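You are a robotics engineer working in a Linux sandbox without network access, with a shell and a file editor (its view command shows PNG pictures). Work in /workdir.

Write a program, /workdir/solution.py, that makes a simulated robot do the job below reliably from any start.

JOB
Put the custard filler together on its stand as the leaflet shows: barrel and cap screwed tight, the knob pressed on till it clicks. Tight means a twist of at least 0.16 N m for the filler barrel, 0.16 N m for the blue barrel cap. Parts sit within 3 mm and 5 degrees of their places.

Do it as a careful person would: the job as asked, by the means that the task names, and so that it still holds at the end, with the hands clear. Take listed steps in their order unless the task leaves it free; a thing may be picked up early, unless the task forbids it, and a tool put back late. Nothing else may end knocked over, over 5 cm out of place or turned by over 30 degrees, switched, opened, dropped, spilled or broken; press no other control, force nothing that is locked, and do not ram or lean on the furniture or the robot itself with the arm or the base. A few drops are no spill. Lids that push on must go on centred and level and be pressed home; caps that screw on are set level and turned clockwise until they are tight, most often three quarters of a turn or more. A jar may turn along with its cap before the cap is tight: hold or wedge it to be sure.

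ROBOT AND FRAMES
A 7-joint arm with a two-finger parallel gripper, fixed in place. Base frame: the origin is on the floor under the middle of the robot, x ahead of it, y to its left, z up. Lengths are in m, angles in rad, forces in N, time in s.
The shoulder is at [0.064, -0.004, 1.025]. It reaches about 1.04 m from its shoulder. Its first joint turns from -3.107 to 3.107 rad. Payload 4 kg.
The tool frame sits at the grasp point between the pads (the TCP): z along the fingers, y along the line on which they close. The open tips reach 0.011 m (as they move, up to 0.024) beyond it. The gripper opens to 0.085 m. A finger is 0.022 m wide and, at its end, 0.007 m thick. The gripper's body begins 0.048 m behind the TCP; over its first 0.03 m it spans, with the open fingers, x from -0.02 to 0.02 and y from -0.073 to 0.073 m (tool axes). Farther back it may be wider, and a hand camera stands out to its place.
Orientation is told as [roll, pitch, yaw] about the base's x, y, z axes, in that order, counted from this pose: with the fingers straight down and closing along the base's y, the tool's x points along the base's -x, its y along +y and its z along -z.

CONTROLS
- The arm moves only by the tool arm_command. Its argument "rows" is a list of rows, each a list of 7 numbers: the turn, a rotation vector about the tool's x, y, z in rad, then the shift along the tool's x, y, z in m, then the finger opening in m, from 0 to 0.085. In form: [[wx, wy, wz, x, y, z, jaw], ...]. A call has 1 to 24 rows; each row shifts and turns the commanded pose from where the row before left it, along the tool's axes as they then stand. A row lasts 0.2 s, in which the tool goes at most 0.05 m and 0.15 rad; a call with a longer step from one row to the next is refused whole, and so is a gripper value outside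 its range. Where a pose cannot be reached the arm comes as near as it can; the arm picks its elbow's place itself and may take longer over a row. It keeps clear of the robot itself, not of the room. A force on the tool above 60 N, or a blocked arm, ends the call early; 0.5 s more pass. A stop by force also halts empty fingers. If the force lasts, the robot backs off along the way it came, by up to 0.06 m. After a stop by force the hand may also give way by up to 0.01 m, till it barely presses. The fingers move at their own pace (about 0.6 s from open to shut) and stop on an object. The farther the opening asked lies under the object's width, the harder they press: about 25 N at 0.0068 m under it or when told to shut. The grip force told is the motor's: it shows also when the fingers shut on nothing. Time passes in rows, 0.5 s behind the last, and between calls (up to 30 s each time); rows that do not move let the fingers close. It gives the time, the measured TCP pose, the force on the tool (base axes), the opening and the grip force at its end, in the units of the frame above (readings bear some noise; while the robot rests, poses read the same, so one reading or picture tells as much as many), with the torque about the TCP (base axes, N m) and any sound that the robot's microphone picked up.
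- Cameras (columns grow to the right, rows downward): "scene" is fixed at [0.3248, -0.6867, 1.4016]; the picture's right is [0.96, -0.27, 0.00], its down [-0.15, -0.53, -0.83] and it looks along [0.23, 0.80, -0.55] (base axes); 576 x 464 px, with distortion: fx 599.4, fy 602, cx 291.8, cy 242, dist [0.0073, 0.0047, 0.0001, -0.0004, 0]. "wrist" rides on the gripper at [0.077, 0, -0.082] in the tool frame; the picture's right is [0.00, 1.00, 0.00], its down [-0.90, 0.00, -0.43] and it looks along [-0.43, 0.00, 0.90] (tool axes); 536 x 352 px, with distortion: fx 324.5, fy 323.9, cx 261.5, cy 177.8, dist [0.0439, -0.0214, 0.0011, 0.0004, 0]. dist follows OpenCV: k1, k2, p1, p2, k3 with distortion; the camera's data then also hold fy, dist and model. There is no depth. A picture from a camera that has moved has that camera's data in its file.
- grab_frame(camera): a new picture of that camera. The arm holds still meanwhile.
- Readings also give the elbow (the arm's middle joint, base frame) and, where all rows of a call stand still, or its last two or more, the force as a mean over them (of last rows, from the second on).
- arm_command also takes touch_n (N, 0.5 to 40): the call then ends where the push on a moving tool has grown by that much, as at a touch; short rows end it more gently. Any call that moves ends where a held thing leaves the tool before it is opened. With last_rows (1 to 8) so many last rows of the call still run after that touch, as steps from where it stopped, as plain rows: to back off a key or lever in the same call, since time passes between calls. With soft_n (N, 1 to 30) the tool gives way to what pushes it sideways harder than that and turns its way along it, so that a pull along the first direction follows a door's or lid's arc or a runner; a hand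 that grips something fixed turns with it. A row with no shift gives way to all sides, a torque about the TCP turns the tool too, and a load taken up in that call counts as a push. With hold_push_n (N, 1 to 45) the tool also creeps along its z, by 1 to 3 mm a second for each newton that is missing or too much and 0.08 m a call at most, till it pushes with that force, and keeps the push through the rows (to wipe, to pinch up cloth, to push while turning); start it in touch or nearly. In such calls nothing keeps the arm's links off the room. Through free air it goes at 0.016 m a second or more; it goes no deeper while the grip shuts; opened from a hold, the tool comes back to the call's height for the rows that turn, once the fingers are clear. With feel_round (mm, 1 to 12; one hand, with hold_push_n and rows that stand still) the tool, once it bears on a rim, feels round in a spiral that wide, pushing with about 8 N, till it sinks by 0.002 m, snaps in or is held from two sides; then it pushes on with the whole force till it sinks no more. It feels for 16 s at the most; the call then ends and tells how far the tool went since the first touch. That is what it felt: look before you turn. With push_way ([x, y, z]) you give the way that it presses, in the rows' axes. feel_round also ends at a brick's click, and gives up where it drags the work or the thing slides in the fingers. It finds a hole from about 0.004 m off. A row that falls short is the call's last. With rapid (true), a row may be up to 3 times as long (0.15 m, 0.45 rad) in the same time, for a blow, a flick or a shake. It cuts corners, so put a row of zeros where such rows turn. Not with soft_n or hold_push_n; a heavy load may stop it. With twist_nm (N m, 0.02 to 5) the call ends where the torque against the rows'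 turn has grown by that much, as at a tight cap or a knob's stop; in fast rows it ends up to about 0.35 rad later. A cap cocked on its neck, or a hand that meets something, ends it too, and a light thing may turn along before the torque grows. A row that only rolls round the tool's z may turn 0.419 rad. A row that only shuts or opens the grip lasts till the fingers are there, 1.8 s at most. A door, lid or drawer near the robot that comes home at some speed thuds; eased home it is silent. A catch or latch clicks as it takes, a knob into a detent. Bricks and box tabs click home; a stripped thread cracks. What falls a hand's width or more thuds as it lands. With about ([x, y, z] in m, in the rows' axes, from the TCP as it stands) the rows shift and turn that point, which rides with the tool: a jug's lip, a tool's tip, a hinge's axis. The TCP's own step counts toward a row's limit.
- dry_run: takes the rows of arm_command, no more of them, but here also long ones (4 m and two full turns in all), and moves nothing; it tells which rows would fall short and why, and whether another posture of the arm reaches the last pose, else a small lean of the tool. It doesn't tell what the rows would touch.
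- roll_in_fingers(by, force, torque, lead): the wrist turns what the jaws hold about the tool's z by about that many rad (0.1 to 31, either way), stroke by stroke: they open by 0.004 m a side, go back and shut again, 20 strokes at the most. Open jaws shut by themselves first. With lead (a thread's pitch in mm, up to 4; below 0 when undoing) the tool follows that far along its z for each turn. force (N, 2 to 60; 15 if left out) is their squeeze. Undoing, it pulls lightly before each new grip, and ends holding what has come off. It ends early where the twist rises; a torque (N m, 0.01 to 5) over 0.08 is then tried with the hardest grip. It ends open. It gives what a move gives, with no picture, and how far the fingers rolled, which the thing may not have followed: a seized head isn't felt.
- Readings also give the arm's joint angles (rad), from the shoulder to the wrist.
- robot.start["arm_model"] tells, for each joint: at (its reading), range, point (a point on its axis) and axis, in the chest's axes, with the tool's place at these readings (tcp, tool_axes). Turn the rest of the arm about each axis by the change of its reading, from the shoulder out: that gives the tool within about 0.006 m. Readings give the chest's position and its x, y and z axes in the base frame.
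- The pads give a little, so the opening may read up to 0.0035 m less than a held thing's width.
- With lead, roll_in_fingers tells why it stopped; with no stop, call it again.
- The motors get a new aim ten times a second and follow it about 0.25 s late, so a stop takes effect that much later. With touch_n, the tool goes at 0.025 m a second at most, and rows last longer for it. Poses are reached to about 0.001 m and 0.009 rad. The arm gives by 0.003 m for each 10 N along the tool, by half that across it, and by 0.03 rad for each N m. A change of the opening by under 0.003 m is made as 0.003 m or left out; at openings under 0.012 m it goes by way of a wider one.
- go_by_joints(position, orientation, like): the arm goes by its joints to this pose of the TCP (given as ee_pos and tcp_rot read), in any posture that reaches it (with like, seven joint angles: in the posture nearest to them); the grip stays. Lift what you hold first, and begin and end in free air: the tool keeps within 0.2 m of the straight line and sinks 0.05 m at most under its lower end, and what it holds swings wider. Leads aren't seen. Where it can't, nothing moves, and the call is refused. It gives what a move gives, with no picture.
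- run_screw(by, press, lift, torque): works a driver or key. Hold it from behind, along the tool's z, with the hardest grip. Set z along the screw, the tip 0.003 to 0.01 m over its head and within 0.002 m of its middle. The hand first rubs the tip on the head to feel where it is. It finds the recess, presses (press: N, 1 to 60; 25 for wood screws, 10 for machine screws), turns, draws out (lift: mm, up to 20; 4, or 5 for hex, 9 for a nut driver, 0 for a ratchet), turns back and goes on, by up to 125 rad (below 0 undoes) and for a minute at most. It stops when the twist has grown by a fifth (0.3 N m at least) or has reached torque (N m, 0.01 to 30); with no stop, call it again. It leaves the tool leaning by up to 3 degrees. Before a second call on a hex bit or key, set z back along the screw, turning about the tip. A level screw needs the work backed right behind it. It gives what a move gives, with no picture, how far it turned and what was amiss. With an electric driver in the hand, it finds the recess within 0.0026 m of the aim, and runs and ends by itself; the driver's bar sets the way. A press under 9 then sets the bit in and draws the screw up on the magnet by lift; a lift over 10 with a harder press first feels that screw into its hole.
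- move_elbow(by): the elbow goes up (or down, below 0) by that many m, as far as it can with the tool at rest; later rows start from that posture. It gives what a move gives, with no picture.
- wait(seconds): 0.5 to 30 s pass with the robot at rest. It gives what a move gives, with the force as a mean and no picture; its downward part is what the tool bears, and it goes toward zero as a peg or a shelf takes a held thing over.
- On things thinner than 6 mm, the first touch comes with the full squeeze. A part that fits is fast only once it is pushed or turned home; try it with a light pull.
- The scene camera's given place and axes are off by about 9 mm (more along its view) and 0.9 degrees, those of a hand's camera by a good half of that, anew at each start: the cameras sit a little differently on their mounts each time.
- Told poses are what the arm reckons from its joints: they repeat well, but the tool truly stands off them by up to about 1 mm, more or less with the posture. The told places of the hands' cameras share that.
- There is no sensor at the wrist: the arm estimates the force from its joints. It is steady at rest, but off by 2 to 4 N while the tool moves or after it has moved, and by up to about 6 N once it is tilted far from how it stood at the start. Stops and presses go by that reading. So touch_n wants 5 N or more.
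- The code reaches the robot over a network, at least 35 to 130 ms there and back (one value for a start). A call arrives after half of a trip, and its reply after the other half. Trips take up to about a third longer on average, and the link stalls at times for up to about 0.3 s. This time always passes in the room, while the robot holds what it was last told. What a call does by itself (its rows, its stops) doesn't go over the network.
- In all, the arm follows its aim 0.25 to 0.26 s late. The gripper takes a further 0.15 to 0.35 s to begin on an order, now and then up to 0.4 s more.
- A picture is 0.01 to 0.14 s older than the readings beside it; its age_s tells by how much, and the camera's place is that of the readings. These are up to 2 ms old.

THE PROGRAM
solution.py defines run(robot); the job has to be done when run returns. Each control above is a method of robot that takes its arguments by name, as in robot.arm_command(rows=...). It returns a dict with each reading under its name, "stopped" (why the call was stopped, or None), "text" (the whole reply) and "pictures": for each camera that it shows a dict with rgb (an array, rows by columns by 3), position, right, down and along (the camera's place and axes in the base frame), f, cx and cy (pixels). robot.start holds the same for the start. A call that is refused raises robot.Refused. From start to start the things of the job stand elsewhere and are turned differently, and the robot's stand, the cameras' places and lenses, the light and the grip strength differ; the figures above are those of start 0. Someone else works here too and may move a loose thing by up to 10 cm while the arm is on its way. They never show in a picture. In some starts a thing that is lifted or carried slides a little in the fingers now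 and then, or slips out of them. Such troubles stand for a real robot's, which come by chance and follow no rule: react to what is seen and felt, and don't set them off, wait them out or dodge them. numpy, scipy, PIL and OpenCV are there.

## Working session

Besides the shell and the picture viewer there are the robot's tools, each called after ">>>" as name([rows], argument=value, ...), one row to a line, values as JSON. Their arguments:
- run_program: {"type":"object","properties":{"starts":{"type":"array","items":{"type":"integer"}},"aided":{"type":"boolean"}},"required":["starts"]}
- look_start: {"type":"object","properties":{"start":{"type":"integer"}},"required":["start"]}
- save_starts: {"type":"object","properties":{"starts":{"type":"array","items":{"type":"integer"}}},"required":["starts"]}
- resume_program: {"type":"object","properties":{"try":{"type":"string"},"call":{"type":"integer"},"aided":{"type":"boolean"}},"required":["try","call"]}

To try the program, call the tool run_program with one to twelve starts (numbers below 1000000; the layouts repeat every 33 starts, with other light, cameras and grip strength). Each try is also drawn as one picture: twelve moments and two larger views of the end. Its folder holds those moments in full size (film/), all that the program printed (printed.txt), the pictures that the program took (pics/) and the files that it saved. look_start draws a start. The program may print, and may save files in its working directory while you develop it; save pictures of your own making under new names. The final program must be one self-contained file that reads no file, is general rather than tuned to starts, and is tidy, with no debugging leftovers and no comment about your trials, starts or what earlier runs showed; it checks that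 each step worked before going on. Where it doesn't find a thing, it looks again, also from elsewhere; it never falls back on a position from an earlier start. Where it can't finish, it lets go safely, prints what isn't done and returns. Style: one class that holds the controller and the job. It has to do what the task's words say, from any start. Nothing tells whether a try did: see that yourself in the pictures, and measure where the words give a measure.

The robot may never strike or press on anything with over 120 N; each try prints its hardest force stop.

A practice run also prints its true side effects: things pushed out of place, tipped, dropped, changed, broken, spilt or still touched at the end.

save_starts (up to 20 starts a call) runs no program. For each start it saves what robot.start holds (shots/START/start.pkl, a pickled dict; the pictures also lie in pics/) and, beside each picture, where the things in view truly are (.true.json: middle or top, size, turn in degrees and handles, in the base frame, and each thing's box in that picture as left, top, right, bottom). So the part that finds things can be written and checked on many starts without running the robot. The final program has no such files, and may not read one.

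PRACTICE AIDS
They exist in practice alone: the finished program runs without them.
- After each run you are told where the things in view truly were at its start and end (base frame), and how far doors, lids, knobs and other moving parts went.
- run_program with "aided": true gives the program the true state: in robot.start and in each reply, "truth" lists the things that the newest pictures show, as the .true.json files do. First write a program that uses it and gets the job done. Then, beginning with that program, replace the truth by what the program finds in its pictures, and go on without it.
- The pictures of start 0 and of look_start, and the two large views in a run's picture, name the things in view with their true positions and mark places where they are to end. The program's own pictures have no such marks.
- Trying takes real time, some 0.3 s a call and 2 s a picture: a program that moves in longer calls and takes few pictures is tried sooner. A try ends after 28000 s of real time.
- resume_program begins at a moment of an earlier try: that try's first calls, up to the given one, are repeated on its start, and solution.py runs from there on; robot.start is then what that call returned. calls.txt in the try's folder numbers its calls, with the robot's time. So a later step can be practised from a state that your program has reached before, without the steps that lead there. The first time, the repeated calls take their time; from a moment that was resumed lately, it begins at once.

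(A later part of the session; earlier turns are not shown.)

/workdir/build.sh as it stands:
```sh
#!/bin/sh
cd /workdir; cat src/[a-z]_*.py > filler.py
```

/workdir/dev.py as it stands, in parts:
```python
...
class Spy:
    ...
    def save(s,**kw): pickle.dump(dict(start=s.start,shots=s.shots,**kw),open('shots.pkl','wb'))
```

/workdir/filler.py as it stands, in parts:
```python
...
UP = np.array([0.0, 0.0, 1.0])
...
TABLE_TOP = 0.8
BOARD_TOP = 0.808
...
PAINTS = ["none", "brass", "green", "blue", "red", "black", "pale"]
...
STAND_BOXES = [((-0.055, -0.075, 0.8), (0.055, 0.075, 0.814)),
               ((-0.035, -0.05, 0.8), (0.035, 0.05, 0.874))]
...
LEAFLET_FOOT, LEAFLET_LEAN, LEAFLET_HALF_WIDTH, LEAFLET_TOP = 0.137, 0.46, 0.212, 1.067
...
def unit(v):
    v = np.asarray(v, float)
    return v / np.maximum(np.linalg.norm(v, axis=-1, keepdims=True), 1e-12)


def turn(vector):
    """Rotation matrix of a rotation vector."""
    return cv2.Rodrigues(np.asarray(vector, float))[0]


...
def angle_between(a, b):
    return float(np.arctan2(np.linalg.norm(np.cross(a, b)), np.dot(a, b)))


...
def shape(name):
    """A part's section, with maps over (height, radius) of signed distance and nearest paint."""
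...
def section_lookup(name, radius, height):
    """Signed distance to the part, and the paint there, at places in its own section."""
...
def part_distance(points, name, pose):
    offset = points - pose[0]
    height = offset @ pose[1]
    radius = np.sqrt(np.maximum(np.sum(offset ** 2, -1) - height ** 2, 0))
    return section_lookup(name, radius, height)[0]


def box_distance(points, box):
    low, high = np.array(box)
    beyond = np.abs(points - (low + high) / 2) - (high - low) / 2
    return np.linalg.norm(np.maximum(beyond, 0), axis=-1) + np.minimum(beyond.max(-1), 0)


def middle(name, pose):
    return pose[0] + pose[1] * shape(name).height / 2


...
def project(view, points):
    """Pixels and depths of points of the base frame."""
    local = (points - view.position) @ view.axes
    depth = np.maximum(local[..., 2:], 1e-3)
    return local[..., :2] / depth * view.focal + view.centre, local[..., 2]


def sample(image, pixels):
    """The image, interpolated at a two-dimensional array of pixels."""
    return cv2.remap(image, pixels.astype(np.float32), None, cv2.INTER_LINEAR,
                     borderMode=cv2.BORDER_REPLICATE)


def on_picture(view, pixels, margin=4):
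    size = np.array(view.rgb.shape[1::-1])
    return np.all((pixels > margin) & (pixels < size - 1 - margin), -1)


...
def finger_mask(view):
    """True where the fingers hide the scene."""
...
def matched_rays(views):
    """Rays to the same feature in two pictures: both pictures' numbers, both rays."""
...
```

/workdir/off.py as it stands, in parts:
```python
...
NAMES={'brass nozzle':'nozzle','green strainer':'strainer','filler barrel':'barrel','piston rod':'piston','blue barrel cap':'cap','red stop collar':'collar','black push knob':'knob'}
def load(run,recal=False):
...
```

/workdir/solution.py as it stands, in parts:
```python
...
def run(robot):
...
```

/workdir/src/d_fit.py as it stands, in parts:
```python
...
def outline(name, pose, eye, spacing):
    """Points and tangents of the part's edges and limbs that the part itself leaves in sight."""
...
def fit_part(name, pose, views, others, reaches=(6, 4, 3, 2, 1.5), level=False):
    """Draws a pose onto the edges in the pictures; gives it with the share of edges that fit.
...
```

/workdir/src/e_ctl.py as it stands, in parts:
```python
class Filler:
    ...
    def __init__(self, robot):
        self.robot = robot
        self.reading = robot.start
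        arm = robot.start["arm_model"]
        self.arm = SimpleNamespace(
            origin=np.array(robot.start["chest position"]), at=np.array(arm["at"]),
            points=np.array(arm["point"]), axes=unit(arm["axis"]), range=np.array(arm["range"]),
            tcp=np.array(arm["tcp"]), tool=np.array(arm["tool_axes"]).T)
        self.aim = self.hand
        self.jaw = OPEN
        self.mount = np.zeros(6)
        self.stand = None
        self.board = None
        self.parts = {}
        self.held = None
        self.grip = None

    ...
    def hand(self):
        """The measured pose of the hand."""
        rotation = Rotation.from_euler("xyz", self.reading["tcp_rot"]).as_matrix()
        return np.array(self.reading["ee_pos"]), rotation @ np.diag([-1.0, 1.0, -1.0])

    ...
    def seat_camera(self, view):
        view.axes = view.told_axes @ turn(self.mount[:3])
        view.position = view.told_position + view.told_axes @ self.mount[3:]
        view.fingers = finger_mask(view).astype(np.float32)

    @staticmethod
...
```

```bash
cd /workdir; cat >> src/d_fit.py <<'EOF'
def ramp(value, zero, one):
    return np.clip((value - zero) / (one - zero), 0, 1)


def board_pixels(rgb):
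    """Where the picture shows the yellow of the board."""
    red, green, blue = cv2.split(cv2.blur(rgb.astype(np.float32), (3, 3)) + 1)
    return (blue < 0.54 * green) & (red < 1.27 * green) & (red > 0.95 * green) & (green > 60)


def paint_maps(view, yellow):
    """For each paint, how well each pixel matches it. The board's yellow is the reference."""
    board = view.rgb[board_pixels(view.rgb)]
    exposure = np.median(board[:, 1]) / yellow[1] if len(board) > 8000 else 1.0
    colour = cv2.GaussianBlur(view.rgb.astype(np.float32), (0, 0), 0.8) + 2
    red, light, blue = cv2.split(np.log(colour / (yellow * exposure)).astype(np.float32))
    warm, cool = red - light, blue - light
    grey = ramp(cool, 0.35, 0.6) * ramp(warm, -0.32, -0.22) * ramp(warm, 0.12, 0.03)
    return np.stack([
        np.zeros_like(warm),
        ramp(warm - 0.3 * cool, 0.1, 0.27) * ramp(warm, 0.65, 0.5) * ramp(cool, 0.3, 0.1),
        ramp(warm, -0.2, -0.5) * ramp(cool, 0.85, 0.65),
        ramp(warm, -0.2, -0.4) * ramp(cool, 0.8, 1.0),
        ramp(warm, 0.35, 0.75) * ramp(cool, 0.1, 0.35),
        grey * ramp(light, -0.35, -0.7) * (0.35 + 0.65 * ramp(-light - 3 * warm, 1.05, 1.45)),
        grey * ramp(light, -0.65, -0.3)], -1)


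@lru_cache(maxsize=None)
def templates(name):
    """For each angle of view: outline points, a step across the outline, the paints both sides."""
    pose, found = (np.zeros(3), UP), []
    for polar in np.radians(np.arange(0, 181, 5)):
        eye = middle(name, pose) + 0.3 * np.array([np.sin(polar) + 1e-3, 0, np.cos(polar)])
        points, tangents = outline(name, pose, eye, 0.001)
        chosen = np.linspace(0, len(points) - 1, 72).astype(int)
        points, sight = points[chosen], unit(points[chosen] - eye)
        across = unit(np.cross(tangents[chosen], sight))
        paints = []
        for side in (1, -1):
            rays = ((points + side * 0.0012 * across)[:, None]
                    + sight[:, None] * np.arange(-0.12, 0.12, 0.0005)[:, None])
            distance, paint = section_lookup(name, np.hypot(rays[..., 0], rays[..., 1]), rays[..., 2])
            first = np.argmax(distance < 0, 1)
            paints.append(paint[np.arange(72), first] * (distance.min(1) < 0))
        found.append((points, across, *paints))
    return [np.array(column) for column in zip(*found)]


def score_poses(name, feet, axes, views, width):
    """How well the outline of each pose, looked at this far to both sides, meets the pictures."""
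    total, count = 0.0, 0.0
    for view in views:
        to_eye = unit(view.position - feet - axes * shape(name).height / 2)
        cosine = np.sum(to_eye * axes, 1)
        x = unit(to_eye - cosine[:, None] * axes)
        frames = np.stack([x, np.cross(axes, x), axes], 1)
        which = np.round(np.degrees(np.arccos(np.clip(cosine, -1, 1))) / 5).astype(int)
        points, across, paint_a, paint_b = (column[which] for column in templates(name))
        pixels = project(view, feet[:, None] + np.hstack(
            [points + width * across, points - width * across]) @ frames)[0]
        seen = on_picture(view, pixels, 1) & (sample(view.hidden, pixels) == 0)
        index = np.where(seen[..., None], pixels + 0.5, 0).astype(int) @ [1, view.rgb.shape[1]]
        (a, b), seen = np.hsplit(index, 2), np.logical_and(*np.hsplit(seen, 2))
        paints, colours = view.paints.reshape(-1, len(PAINTS)), view.smooth.reshape(-1, 3)
        contrast = np.abs(colours[a] - colours[b]).sum(-1)
        contrast = contrast / (contrast + 25)
        own_a, own_b = paints[a, paint_a], paints[b, paint_b]
        border = own_a - paints[b, paint_a] + own_b - paints[a, paint_b]
        border = border / np.where(paint_a * paint_b > 0, 2, 1) * (0.6 + 0.4 * contrast)
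        merit = np.where(paint_a == paint_b, (own_a + own_b) / 2 * (0.25 + contrast), border)
        total += np.sum((merit + 0.3 * contrast) * seen, 1)
        count += seen.sum(1)
    return total / (count + 20)


def lowest_height(name, feet, axes):
    radius, height = shape(name).corners.T
    level = np.hypot(axes[:, :1], axes[:, 1:2])
    return feet[:, 2] + np.min(axes[:, 2:] * height - level * radius, 1)


def evolve_poses(name, feet, axes, views, prior, rng):
    """Improves the best of many guesses by random trials; gives poses and scores, best first."""
    height = shape(name).height
    for width, keep, children, spread in (
            (0.004, 48, 12, 0.005), (0.004, 40, 14, 0.004), (0.003, 24, 20, 0.003),
            (0.002, 16, 24, 0.002), (0.002, 10, 32, 0.0015), (0.0013, 8, 32, 0.001),
            (0.0013, 8, 32, 0.0006)):
        scores = score_poses(name, feet, axes, views, width) + prior(feet, axes)
        chosen, free = [], np.ones(len(feet), bool)
        while len(chosen) < keep and free.any():
            best = np.argmax(np.where(free, scores, -9))
            chosen.append(best)
            free &= (axes @ axes[best] < 0.96) | (np.linalg.norm(feet - feet[best], axis=1) > 0.008)
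        count = len(chosen) * children
        size = spread * rng.uniform(0.2, 1.2, (count, 1)) * (np.arange(count) % children > 0)[:, None]
        pivot = rng.uniform(0, height, (count, 1))
        feet, axes = np.repeat(feet[chosen], children, 0), np.repeat(axes[chosen], children, 0)
        turned = unit(axes + size * rng.normal(size=(count, 3)) / max(0.5 * height, 0.02))
        feet, axes = feet + pivot * (axes - turned) + size * rng.normal(size=(count, 3)), turned
    scores = score_poses(name, feet, axes, views, 0.0013) + prior(feet, axes)
    order = np.argsort(-scores)
    return feet[order], axes[order], scores[order]


def guess_poses(name, place, rng, count=1200):
    """Poses in which the part would stand, lean or lie around this place."""
    polar = np.radians(np.choose(rng.choice(4, count, p=[0.15, 0.15, 0.6, 0.1]), [
        np.zeros(count), rng.uniform(5, 30, count), rng.normal(90, 14, count),
        180 - np.abs(rng.normal(0, 12, count))]))
    heading = rng.uniform(-np.pi, np.pi, count)
    axes = np.c_[np.sin(polar) * np.cos(heading), np.sin(polar) * np.sin(heading), np.cos(polar)]
    feet = place - axes * rng.uniform(0, shape(name).height, (count, 1))
    feet += rng.normal(0, 0.004, (count, 3))
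    feet[:, 2] += rng.choice([TABLE_TOP, BOARD_TOP], count) - lowest_height(name, feet, axes)
    return feet, axes


def paint_peaks(name, views, grid, allowed, count):
    """The places of a level grid, 4 mm apart, where the pictures agree on the part's paint."""
    paint = np.bincount(shape(name).paints).argmax()
    best = np.full(grid.shape[:2], -1.0)
    for height in (0.812, 0.825, 0.84, 0.855):
        total, seen = 0.0, 0.0
        for view in views:
            pixels = project(view, grid + UP * height)[0]
            sees = on_picture(view, pixels) & (sample(view.hidden, pixels) == 0)
            total += sees * sample(np.ascontiguousarray(view.paints[..., paint]), pixels)
            seen += sees
        vote = total / (seen + 0.3)
        best = np.maximum(best, cv2.GaussianBlur(vote, (0, 0), shape(name).radius / 0.01)
                          - 0.8 * cv2.GaussianBlur(vote, (0, 0), 11))
    best[~allowed] = -1
    places = []
    while len(places) < count and best.max() > 0.06:
        places.append(grid.reshape(-1, 3)[best.argmax()])
        best[np.linalg.norm(grid - places[-1], axis=-1) < 0.035] = -1
    return places


EOF
python3 - <<'EOF'
import re
p='/workdir/src/e_ctl.py'; s=open(p).read()
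s=s.replace("        view.fingers = finger_mask(view).astype(np.float32)\n","        view.fingers = finger_mask(view).astype(np.float32)\n")
s=s.replace("        self.held = None\n","        self.yellow = None\n        self.rng = np.random.default_rng(0)\n        self.held = None\n")
s+='''
    def in_stand_frame(self, points):
        return (points - self.stand[0]) @ self.stand[1]

    def on_stand(self, point):
        """The base frame's place of a point of the stand's frame."""
        return self.stand[0] + np.asarray(point) @ self.stand[1].T

    def prepare(self, views, name):
        """Gives the pictures their paint maps, and marks what the fingers and other parts hide."""
        for view in views:
            if not hasattr(view, "paints"):
                view.paints = paint_maps(view, self.yellow)
            view.hidden = view.fingers.copy()

    def search(self, name, views, near=None, radius=0.05):
        """Finds a loose part in any pose, anywhere or near a place; gives pose and score."""
        self.prepare(views, name)
        ticks = np.arange(-0.34, 0.165, 0.004), np.arange(-0.62, 0.58, 0.004), [0.0]
        local = np.stack(np.meshgrid(*ticks), -1)[:, :, 0]
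        grid = self.on_stand(local)
        others = {other: pose for other, pose in self.parts.items() if other != name}
        allowed = np.ones(grid.shape[:2], bool)
        if shape(name).paints[0] in (PAINTS.index("pale"), PAINTS.index("black")):
            allowed &= box_distance(local + UP * BOARD_TOP, STAND_BOXES[0]) > 0
        allowed &= (local[..., 0] < LEAFLET_FOOT - 0.008) | (np.abs(local[..., 1]) > 0.23)
        if near is not None:
            allowed &= np.linalg.norm((grid - near)[..., :2], axis=-1) < radius
        for other, pose in others.items():
            allowed &= part_distance(grid + UP * middle(other, pose)[2], other, pose) > 0

        def prior(feet, axes):
            low = lowest_height(name, feet, axes)
            centre = feet + axes * shape(name).height / 2
            merit = 0.02 * (axes[:, 2] > 0.8) - 4 * np.maximum(np.abs(low - 0.805) - 0.009, 0)
            for other, pose in others.items():
                merit -= 0.3 * (np.linalg.norm(centre - middle(other, pose), axis=1) < 0.02)
            return merit

        results = []
        for place in paint_peaks(name, views, grid, allowed, 4 if near is None else 2):
            pixels = [project(view, place + UP * 0.825)[0] for view in views]
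            useful = [view for view, pixel in zip(views, pixels) if on_picture(view, pixel, 12)
                      and not view.fingers[int(pixel[1]), int(pixel[0])]]
            if useful:
                guesses = guess_poses(name, place, self.rng)
                feet, axes, scores = evolve_poses(name, *guesses, useful[:5], prior, self.rng)
                results.append((scores[0], (feet[0], axes[0])))
        return sorted(results, key=lambda result: -result[0])
'''
open(p,'w').write(s)
EOF
./build.sh; cat > t3.py <<'EOF'
from off import *
from multiprocessing import Pool
cv2.setNumThreads(1)
def job(run):
    c,V,D=load(run); S=np.array(D['truth']['filler stand']['centre']); S[2]=0; c.stand=(S,np.eye(3))
    W=[v for v in V if v.tag=='survey']
    c.yellow=np.median(np.vstack([v.rgb[board_pixels(v.rgb)] for v in W]),0)
    T={NAMES[n]:t for n,t in D['truth'].items() if n in NAMES}; out=run[9:]+' '; t0=time.time()
    for n in ['cap','strainer','collar','barrel','nozzle','knob','piston']:
        R=c.search(n,W)
        if not R: out+=f'{n} NONE; '; continue
        pose=R[0][1]; Wn=[v for v in V if NAMES.get(v.tag)==n]
        pose,sup=fit_part(n,pose,W+Wn,c.parts,reaches=(3,2,2,1.5)); c.parts[n]=pose
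        e=np.linalg.norm(middle(n,pose)-T[n]['centre'])*1000; dt=np.degrees(angle_between(pose[1],UP))-T[n]['tilt']
        out+=f"{n[:3]} {R[0][0]:.2f}/{R[1][0] if len(R)>1 else 0:.2f} {e:.0f},{dt:.0f}{'!!' if e>4 or abs(dt)>7 else ''}; "
    pickle.dump(c.parts,open(run+'/parts.pkl','wb'))
    return out+'%.0fs'%(time.time()-t0)
with Pool(2) as p:
    for o in p.imap(job,sorted(glob.glob('runs/007_*'))): print(o,flush=True)
EOF
OMP_NUM_THREADS=1 OPENBLAS_NUM_THREADS=1 python3 t3.py
```

```text
start0 cap 0.80/0.58 0,2; str 0.90/0.74 1,1; col 0.78/0.66 1,1; bar 0.77/0.61 1,-0; noz 0.61/0.59 3,-16!!; kno 0.65/0.50 2,18!!; pis 0.83/0.54 1,0; 18s
start12 cap 0.65/0.52 1,4; str 0.86/0.78 1,0; col 0.77/0.66 5,17!!; bar 0.75/0.66 2,2; noz 0.73/0.49 1,1; kno 0.49/0.46 8,138!!; pis 0.80/0.43 2,0; 17s
start14 cap 0.77/0.60 1,4; str 0.83/0.82 1,3; col 0.72/0.59 2,9!!; bar 0.74/0.70 1,2; noz 0.98/0.87 1,1; kno 0.58/0.39 1,2; pis 0.69/0.53 1,0; 13s
start17 cap 0.83/0.58 0,3; str 0.93/0.62 1,2; col 0.76/0.63 0,1; bar 0.70/0.66 1,2; noz 0.93/0.86 3,9!!; kno 0.54/0.52 564,107!!; pis 0.67/0.43 76,-89!!; 13s
start19 cap 0.76/0.65 1,1; str 0.90/0.73 1,3; col 0.72/0.48 1,2; bar 0.74/0.60 1,2; noz 0.83/0.47 2,7; kno 0.59/0.39 3,34!!; pis 0.66/0.52 82,-93!!; 13s
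start21 cap 0.80/0.57 0,5; str 0.90/0.89 1,1; col 0.75/0.67 2,173!!; bar 0.66/0.62 0,1; noz 0.65/0.63 9,78!!; kno 0.61/0.44 0,1; pis 0.75/0.52 1,0; 14s
start25 cap 0.81/0.62 1,-0; str 0.83/0.71 1,0; col 0.84/0.54 1,1; bar 0.74/0.73 1,0; noz 0.60/0.59 2,-0; kno 0.61/0.41 3,25!!; pis 0.76/0.35 3,-0; 13s
start29 cap 0.73/0.59 1,177!!; str 0.86/0.69 1,178!!; col 0.80/0.60 1,2; bar 0.61/0.47 1,1; noz 0.92/0.83 2,2; kno 0.51/0.51 7,139!!; pis 0.79/0.46 1,0; 11s
start3 cap 0.73/0.63 1,3; str 0.87/0.76 1,2; col 0.72/0.64 1,2; bar 0.81/0.77 1,2; noz 0.62/0.61 3,-19!!; kno 0.60/0.48 1,2; pis 0.83/0.43 2,0; 13s
start32 cap 0.74/0.58 1,4; str 0.94/0.73 1,2; col 0.79/0.50 0,1; bar 0.76/0.65 1,2; noz 0.93/0.90 1,3; kno 0.49/0.43 0,-1; pis 0.61/0.42 90,-90!!; 12s
start5 cap 0.77/0.58 1,4; str 0.93/0.91 0,1; col 0.79/0.58 0,1; bar 0.76/0.37 1,1; noz 0.88/0.81 1,4; kno 0.53/0.52 11,143!!; pis 0.75/0.48 0,0; 14s
start8 cap 0.74/0.62 1,-0; str 0.89/0.72 2,1; col 0.68/0.56 1,2; bar 0.61/0.60 1,1; noz 0.56/0.54 1,-0; kno 0.52/0.39 1,19!!; pis 0.87/0.40 2,0; 15s
```

```bash
cd /workdir; cat > t4.py <<'EOF'
from off import *
import inspect
# joint estimate of the finger constants: BA-only mounts, z fixed by the board's true height
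res=[]
for run in sorted(glob.glob('runs/007_*')):
    c,V,D=load(run); W=[v for v in V if v.tag=='survey']; S=np.array(D['truth']['filler stand']['centre'])
    W=V
    I,J,A,B=matched_rays(W)
    ax=np.array([v.told_axes for v in W]); pl=np.array([v.told_position for v in W])
    def tri(m):
        R=ax@turn(m[:3]); t=pl+ax@m[3:]; a=np.einsum('nij,nj->ni',R[I],A); b=np.einsum('nij,nj->ni',R[J],B); base=t[J]-t[I]
        pa,pb,sq=np.cross(base,a),np.cross(base,b),np.cross(a,b)
        d=(pb*sq).sum(1)/(sq**2).sum(1)
        return (pa*b).sum(1)/np.sqrt((pa**2+pb**2).sum(1))*324, t[I]+a*d[:,None], np.linalg.norm(sq,axis=1),d
    e,X,par,d=tri(c.mount); ok=(abs(e)<1.5)&(d>.1)&(d<.7)
    b=ok&(par>.25)&(abs(X[:,2]-.808)<.004)&(abs(X[:,0]-S[0])<.115)&(abs(X[:,1]-S[1])<.27)
    m=least_squares(lambda m:np.r_[tri(m)[0][ok],(np.mean(tri(m)[1][b,2])-0.808)*1e5],c.mount,loss='cauchy',f_scale=.4,x_scale=.01).x
    seat=W[0].hand[1].T@W[0].told_axes
    res.append(np.r_[np.degrees(m[:3]-c.mount[:3]),seat@(m[3:]-c.mount[3:])*1000,(np.median(X[b,2])-.808)*1000,b.sum()]); print(run[9:],res[-1].round(2))
    np.save(run+'/mount_ba.npy',m)
print(np.mean(res,0).round(2),np.std(res,0).round(2))
EOF
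python3 t4.py
```

```text
start0 [ -0.12   0.03   0.01   0.5   -0.11   0.83   0.58 190.  ]
start12 [ -0.09  -0.05  -0.07   0.45   0.34   0.32   0.53 156.  ]
start14 [ -0.15  -0.03   0.02   0.92   0.33   0.71   0.67 728.  ]
start17 [ -0.07   0.02  -0.01   0.27  -0.15   0.6    0.44 320.  ]
start19 [ -0.1    0.01   0.08   0.71   0.07   0.29   0.42 784.  ]
start21 [  0.02  -0.01   0.02   0.21   0.17  -0.83   0.55 651.  ]
start25 [ -0.1   -0.03  -0.03   0.51   0.23   0.64   0.99 733.  ]
start29 [ -0.08   0.01  -0.     0.64  -0.02   0.02   0.5  788.  ]
start3 [ -0.05  -0.01  -0.04   0.45   0.08   0.26   0.41 341.  ]
start32 [   0.01   -0.     -0.01   -0.01    0.05   -0.11    0.49 1252.  ]
start5 [ -0.01  -0.04   0.     0.     0.3   -0.08   0.32 339.  ]
start8 [ -0.08  -0.07   0.02   0.54   0.53   0.43   1.53 793.  ]
[ -0.07  -0.01  -0.     0.43   0.15   0.26   0.62 589.58] [  0.05   0.03   0.03   0.26   0.19   0.44   0.32 309.  ]
```

```bash
cd /workdir; ls; cat build.sh; wc -l src/*; cat src/a_head.py src/b_geom.py
```

```text
__pycache__
build.sh
dev.py
dev0.py
filler.py
off.py
pics
runs
shots
solution.py
src
start0
t1.py
t2.py
t3.py
t4.py
t_b.py
t_cal.py
t_f.py
t_h.py
v
#!/bin/sh
cd /workdir; cat src/[a-z]_*.py > filler.py
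   58 src/a_head.py
  213 src/b_geom.py
  154 src/c_vision.py
  220 src/d_fit.py
  150 src/e_ctl.py
  795 total
"""Puts the custard filler together on its stand.

Every part is a solid of revolution. The hand camera is calibrated at the start; parts are
then found by fitting their outlines to several pictures, stood upright where they lie or
lean, and stacked on the stand's axis in the leaflet's order. Each step is checked by sight
and feel before the next one begins.

A pose of the hand is (position, rotation matrix); a pose of a part is (foot, axis).
"""
import itertools
from functools import lru_cache
from types import SimpleNamespace

import cv2
import numpy as np
from scipy.optimize import least_squares
from scipy.spatial.transform import Rotation

MM = 0.001
UP = np.array([0.0, 0.0, 1.0])
OPEN = 0.085
TABLE_TOP = 0.8
BOARD_TOP = 0.808
BOARD_HALF = np.array([0.12, 0.28])
NECK_TOP = 0.886

# Half sections in mm from the foot up: (radius, height, paint of the face that begins there).
SECTIONS = {
    "nozzle": [(0, 0, "brass"), (4.5, 0, "brass"), (11.5, 22, "brass"), (11.5, 36, "brass"),
               (19.5, 36, "brass"), (19.5, 43, "brass"), (11.8, 43, "brass"),
               (11.8, 48.5, "brass"), (10.3, 50, "brass"), (8.5, 50, "brass"),
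               (8.5, 43, "brass"), (0, 43, "brass")],
    "strainer": [(0, 8, "pale"), (13, 8, "green"), (13, 0, "green"), (19.5, 0, "green"),
                 (19.5, 11, "green"), (13.5, 11, "pale"), (0, 11, "pale")],
    "barrel": [(22, 0, "pale"), (25, 0, "pale"), (25, 2, "blue"), (25, 12, "pale"),
               (25, 98, "pale"), (22, 98, "pale")],
    "piston": [(0, 0, "pale"), (18, 0, "pale"), (20, 2, "pale"), (20, 5, "black"),
               (20, 8.5, "pale"), (20, 12, "pale"), (5.5, 12, "pale"), (5.5, 120, "pale"),
               (4, 122, "pale"), (0, 122, "pale")],
    "cap": [(6.5, 14, "blue"), (26, 14, "blue"), (26, 0, "blue"), (29, 0, "blue"),
            (29, 19, "blue"), (6.5, 19, "blue")],
    "collar": [(6.5, 0, "red"), (13, 0, "red"), (13, 32, "red"), (6.5, 32, "red")],
    "knob": [(0, 14, "black"), (6, 14, "black"), (6, 0, "black"), (16, 0, "black"),
             (16, 14, "black"), (20, 17, "black"), (20, 24, "black"), (15, 31, "black"),
             (0, 31, "black")],
    "neck": [(13, 0, "pale"), (21, 0, "pale"), (21, 12, "pale"), (13, 12, "pale")],
    "holder": [(12.5, 0, "none"), (16.5, 0, "none"), (16.5, 39, "none"), (12.5, 39, "none")],
}
PAINTS = ["none", "brass", "green", "blue", "red", "black", "pale"]

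# Fixed things in the stand's frame (x toward the leaflet, z from the floor): low and high corner.
STAND_BOXES = [((-0.055, -0.075, 0.8), (0.055, 0.075, 0.814)),
               ((-0.035, -0.05, 0.8), (0.035, 0.05, 0.874))]
BACK_CLUTTER = ((0.15, -1.0, 0.8), (1.0, 1.0, 0.89))
LEAFLET_FOOT, LEAFLET_LEAN, LEAFLET_HALF_WIDTH, LEAFLET_TOP = 0.137, 0.46, 0.212, 1.067
HOLDER_PLACE = np.array([0.05, 0.13, BOARD_TOP])


# ---------------------------------------------------------------- geometry

def unit(v):
    v = np.asarray(v, float)
    return v / np.maximum(np.linalg.norm(v, axis=-1, keepdims=True), 1e-12)


def turn(vector):
    """Rotation matrix of a rotation vector."""
    return cv2.Rodrigues(np.asarray(vector, float))[0]


def turn_of(matrix):
    """Rotation vector of a rotation matrix."""
    return Rotation.from_matrix(matrix).as_rotvec()


def wrap(angle):
    return (angle + np.pi) % (2 * np.pi) - np.pi


def angle_between(a, b):
    return float(np.arctan2(np.linalg.norm(np.cross(a, b)), np.dot(a, b)))


def swing(a, b):
    """The shortest rotation vector that takes direction a to direction b."""
    axis = np.cross(a, b)
    if np.linalg.norm(axis) < 1e-9:
        axis = square_to(a)
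    return unit(axis) * angle_between(a, b)


def square_to(axis):
    return unit(np.cross(axis, np.eye(3)[np.argmin(np.abs(axis))]))


def hand_down(heading, lean=0.0):
    """Fingers down, the camera's side toward the heading; a lean points them that way too."""
    return turn(UP * heading) @ np.diag([1.0, -1.0, -1.0]) @ turn([0, lean, 0])


def swing_and_heading(pose):
    """Splits a hand's rotation, counting the heading so that the wrist joint need not wrap."""
    position, rotation = pose
    lean = swing(-UP, rotation[:, 2])
    side = turn(-lean) @ rotation[:, 0]
    outward = np.arctan2(position[1], position[0])
    return lean, outward + wrap(np.arctan2(side[1], side[0]) - outward)


def poses_between(start, goal, step, turn_step):
    (lean0, heading0), (lean1, heading1) = swing_and_heading(start), swing_and_heading(goal)
    shift = goal[0] - start[0]
    angle = np.linalg.norm(lean1 - lean0) + abs(heading1 - heading0)
    count = int(np.ceil(max(np.linalg.norm(shift) / step, angle / turn_step, 1)))
    return [(start[0] + u * shift,
             turn(lean0 + u * (lean1 - lean0)) @ hand_down(heading0 + u * (heading1 - heading0)))
            for u in np.arange(1, count + 1) / count]


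def rows_through(start, poses, jaw):
    return [[*map(float, turn_of(r0.T @ r1)), *map(float, r0.T @ (p1 - p0)), float(jaw)]
            for (p0, r0), (p1, r1) in zip([start] + poses, poses)]


def to_base(hand, part_pose):
    return hand[0] + hand[1] @ part_pose[0], hand[1] @ part_pose[1]


def to_hand(hand, part_pose):
    return hand[1].T @ (part_pose[0] - hand[0]), hand[1].T @ part_pose[1]


# ---------------------------------------------------------------- solids

@lru_cache(maxsize=None)
def shape(name):
    """A part's section, with maps over (height, radius) of signed distance and nearest paint."""
    corners = np.array([corner[:2] for corner in SECTIONS[name]]) * MM
    paints = np.array([PAINTS.index(corner[2]) for corner in SECTIONS[name]])
    radius, height = corners.max(0)
    cell, rim = 0.25 * MM, 0.01
    grid = np.stack(np.meshgrid(np.arange(0, radius + rim, cell),
                                np.arange(-rim, height + rim, cell)), -1)
    distances, inside = [], np.zeros(grid.shape[:2], bool)
    for a, b in zip(corners, np.roll(corners, -1, 0)):
        along = np.clip((grid - a) @ (b - a) / np.sum((b - a) ** 2), 0, 1)
        distance = np.linalg.norm(grid - a - along[..., None] * (b - a), axis=-1)
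        distances.append(distance + (a[0] == b[0] == 0))
        if a[1] != b[1]:
            crossing = a[0] + (grid[..., 1] - a[1]) * (b[0] - a[0]) / (b[1] - a[1])
            inside ^= ((a[1] > grid[..., 1]) != (b[1] > grid[..., 1])) & (grid[..., 0] < crossing)
    return SimpleNamespace(corners=corners, radius=radius, height=height, cell=cell, rim=rim,
                           distance=np.min(distances, 0) * np.where(inside, -1, 1),
                           paint=paints[np.argmin(distances, 0)], paints=paints)


def section_lookup(name, radius, height):
    """Signed distance to the part, and the paint there, at places in its own section."""
    s = shape(name)
    r = np.minimum(radius, s.radius + s.rim - 2 * s.cell)
    z = np.clip(height, -s.rim, s.height + s.rim - 2 * s.cell)
    index = ((z + s.rim) / s.cell + 0.5).astype(int), (r / s.cell + 0.5).astype(int)
    return s.distance[index] + np.hypot(radius - r, height - z), s.paint[index]


def part_distance(points, name, pose):
    offset = points - pose[0]
    height = offset @ pose[1]
    radius = np.sqrt(np.maximum(np.sum(offset ** 2, -1) - height ** 2, 0))
    return section_lookup(name, radius, height)[0]


def box_distance(points, box):
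    low, high = np.array(box)
    beyond = np.abs(points - (low + high) / 2) - (high - low) / 2
    return np.linalg.norm(np.maximum(beyond, 0), axis=-1) + np.minimum(beyond.max(-1), 0)


def middle(name, pose):
    return pose[0] + pose[1] * shape(name).height / 2


def part_points(name, pose, spacing=0.006):
    """Points all over a part's surface."""
    corners = shape(name).corners
    section = np.vstack([np.linspace(a, b, int(np.linalg.norm(b - a) / spacing) + 1, False)
                         for a, b in zip(corners, np.roll(corners, -1, 0))])
    x = square_to(pose[1])
    angles = np.linspace(0, 2 * np.pi, 20, False)[:, None]
    spokes = np.cos(angles) * x + np.sin(angles) * np.cross(pose[1], x)
    points = section[:, :1, None] * spokes + section[:, 1:, None] * pose[1]
    return pose[0] + points.reshape(-1, 3)


def tip_reach(opening):
    """How far the finger tips stand beyond the TCP; they swing on parallel links."""
    return np.sqrt(0.05715 ** 2 - (opening / 2 - 0.0049) ** 2) - 0.0325


def finger_boxes(opening):
    """The pad, back and links of both fingers, in the tool's axes."""
    y, tip = opening / 2, tip_reach(opening)
    boxes = [((-0.011, y, tip - 0.0375), (0.011, y + 0.007, tip)),
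             ((-0.011, y + 0.007, tip - 0.022), (0.011, y + 0.013, tip - 0.007)),
             ((-0.0135, y + 0.005, tip - 0.04), (0.0135, y + 0.019, tip - 0.022)),
             ((-0.0135, y + 0.003, tip - 0.052), (0.0135, y + 0.028, tip - 0.04))]
    for u in (0.0, 0.25, 0.5, 0.75):
        z = (tip - 0.04) * (1 - u) - 0.072 * u
        inner = (y + 0.001) * (1 - u) + 0.002 * u
        boxes.append(((-0.0195, inner, z - 0.012), (0.0195, max(y + 0.031, 0.052 * u + 0.02), z)))
    mirrored = [((lo[0], -hi[1], lo[2]), (hi[0], -lo[1], hi[2])) for lo, hi in boxes]
    return boxes + mirrored


@lru_cache(maxsize=None)
def hand_points(opening_mm):
    """Points all over the fingers, palm, camera and wrist, in the tool's axes."""
    body = [((-0.02, -0.03, -0.08), (0.02, 0.03, -0.048)),
            ((-0.02, -0.068, -0.09), (0.02, 0.068, -0.065)),
            ((0.066, -0.018, -0.125), (0.11, 0.018, -0.08)),
            ((0.04, -0.008, -0.13), (0.07, 0.008, -0.105)),
            ((-0.07, -0.022, -0.128), (-0.04, 0.022, -0.068)),
            ((0.04, -0.048, -0.2), (0.088, 0.048, -0.135))]
    clouds = []
    for boxes, spacing in ((finger_boxes(opening_mm * MM), 0.006), (body, 0.011)):
        for low, high in boxes:
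            ticks = [np.linspace(a, b, int((b - a) / spacing) + 2) for a, b in zip(low, high)]
            grid = np.stack(np.meshgrid(*ticks), -1).reshape(-1, 3)
            clouds.append(grid[box_distance(grid, (low, high)) > -1e-6])
    angles = np.linspace(0, 2 * np.pi, 20, False)
    for z in np.arange(-0.078, -0.38, -0.016):
        radius = np.interp(-z, [0.078, 0.094, 0.24, 0.27], [0.036, 0.047, 0.047, 0.062])
        clouds.append(np.c_[radius * np.cos(angles), radius * np.sin(angles), np.full(20, z)])
    points = np.vstack(clouds)
    return points[np.unique(np.round(points / 0.005), axis=0, return_index=True)[1]]


# ---------------------------------------------------------------- the arm's kinematics

def arm_chain(model, joints):
    """The tool's pose and its Jacobian at these joint angles."""
    rotation, shift = np.eye(3), model.origin
    points, axes = [], []
    for point, axis, angle in zip(model.points, model.axes, joints - model.at):
        points.append(shift + rotation @ point)
        axes.append(rotation @ axis)
        rotation = rotation @ turn(axis * angle)
        shift = points[-1] - rotation @ point
    tcp = shift + rotation @ model.tcp
    jacobian = np.hstack([np.cross(axes, tcp - np.array(points)), axes]).T
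    return (tcp, rotation @ model.tool), jacobian


def arm_posture(model, pose):
    """Elbow-up joint angles that reach the pose well inside their ranges, or None."""
    outward = np.arctan2(pose[0][1], pose[0][0])
    joints = np.array([outward, 0.6, 0, 1.4, 0, 1.1, swing_and_heading(pose)[1] - outward])
    low, high = model.range[:, 0] + 0.12, model.range[:, 1] - 0.12
    low[3] = 0.35
    for _ in range(30):
        (tcp, tool), jacobian = arm_chain(model, joints)
        error = np.r_[pose[0] - tcp, cv2.Rodrigues(pose[1] @ tool.T)[0].ravel()]
        if np.abs(error).max() < 0.001:
            return joints
        jacobian[:, 2] *= 0.3
        step = jacobian.T @ np.linalg.solve(jacobian @ jacobian.T + 1e-4 * np.eye(6), error)
        step[2] *= 0.3
        joints = np.clip(joints + step / max(1, np.abs(step).max() / 0.4), low, high)
    return None
```

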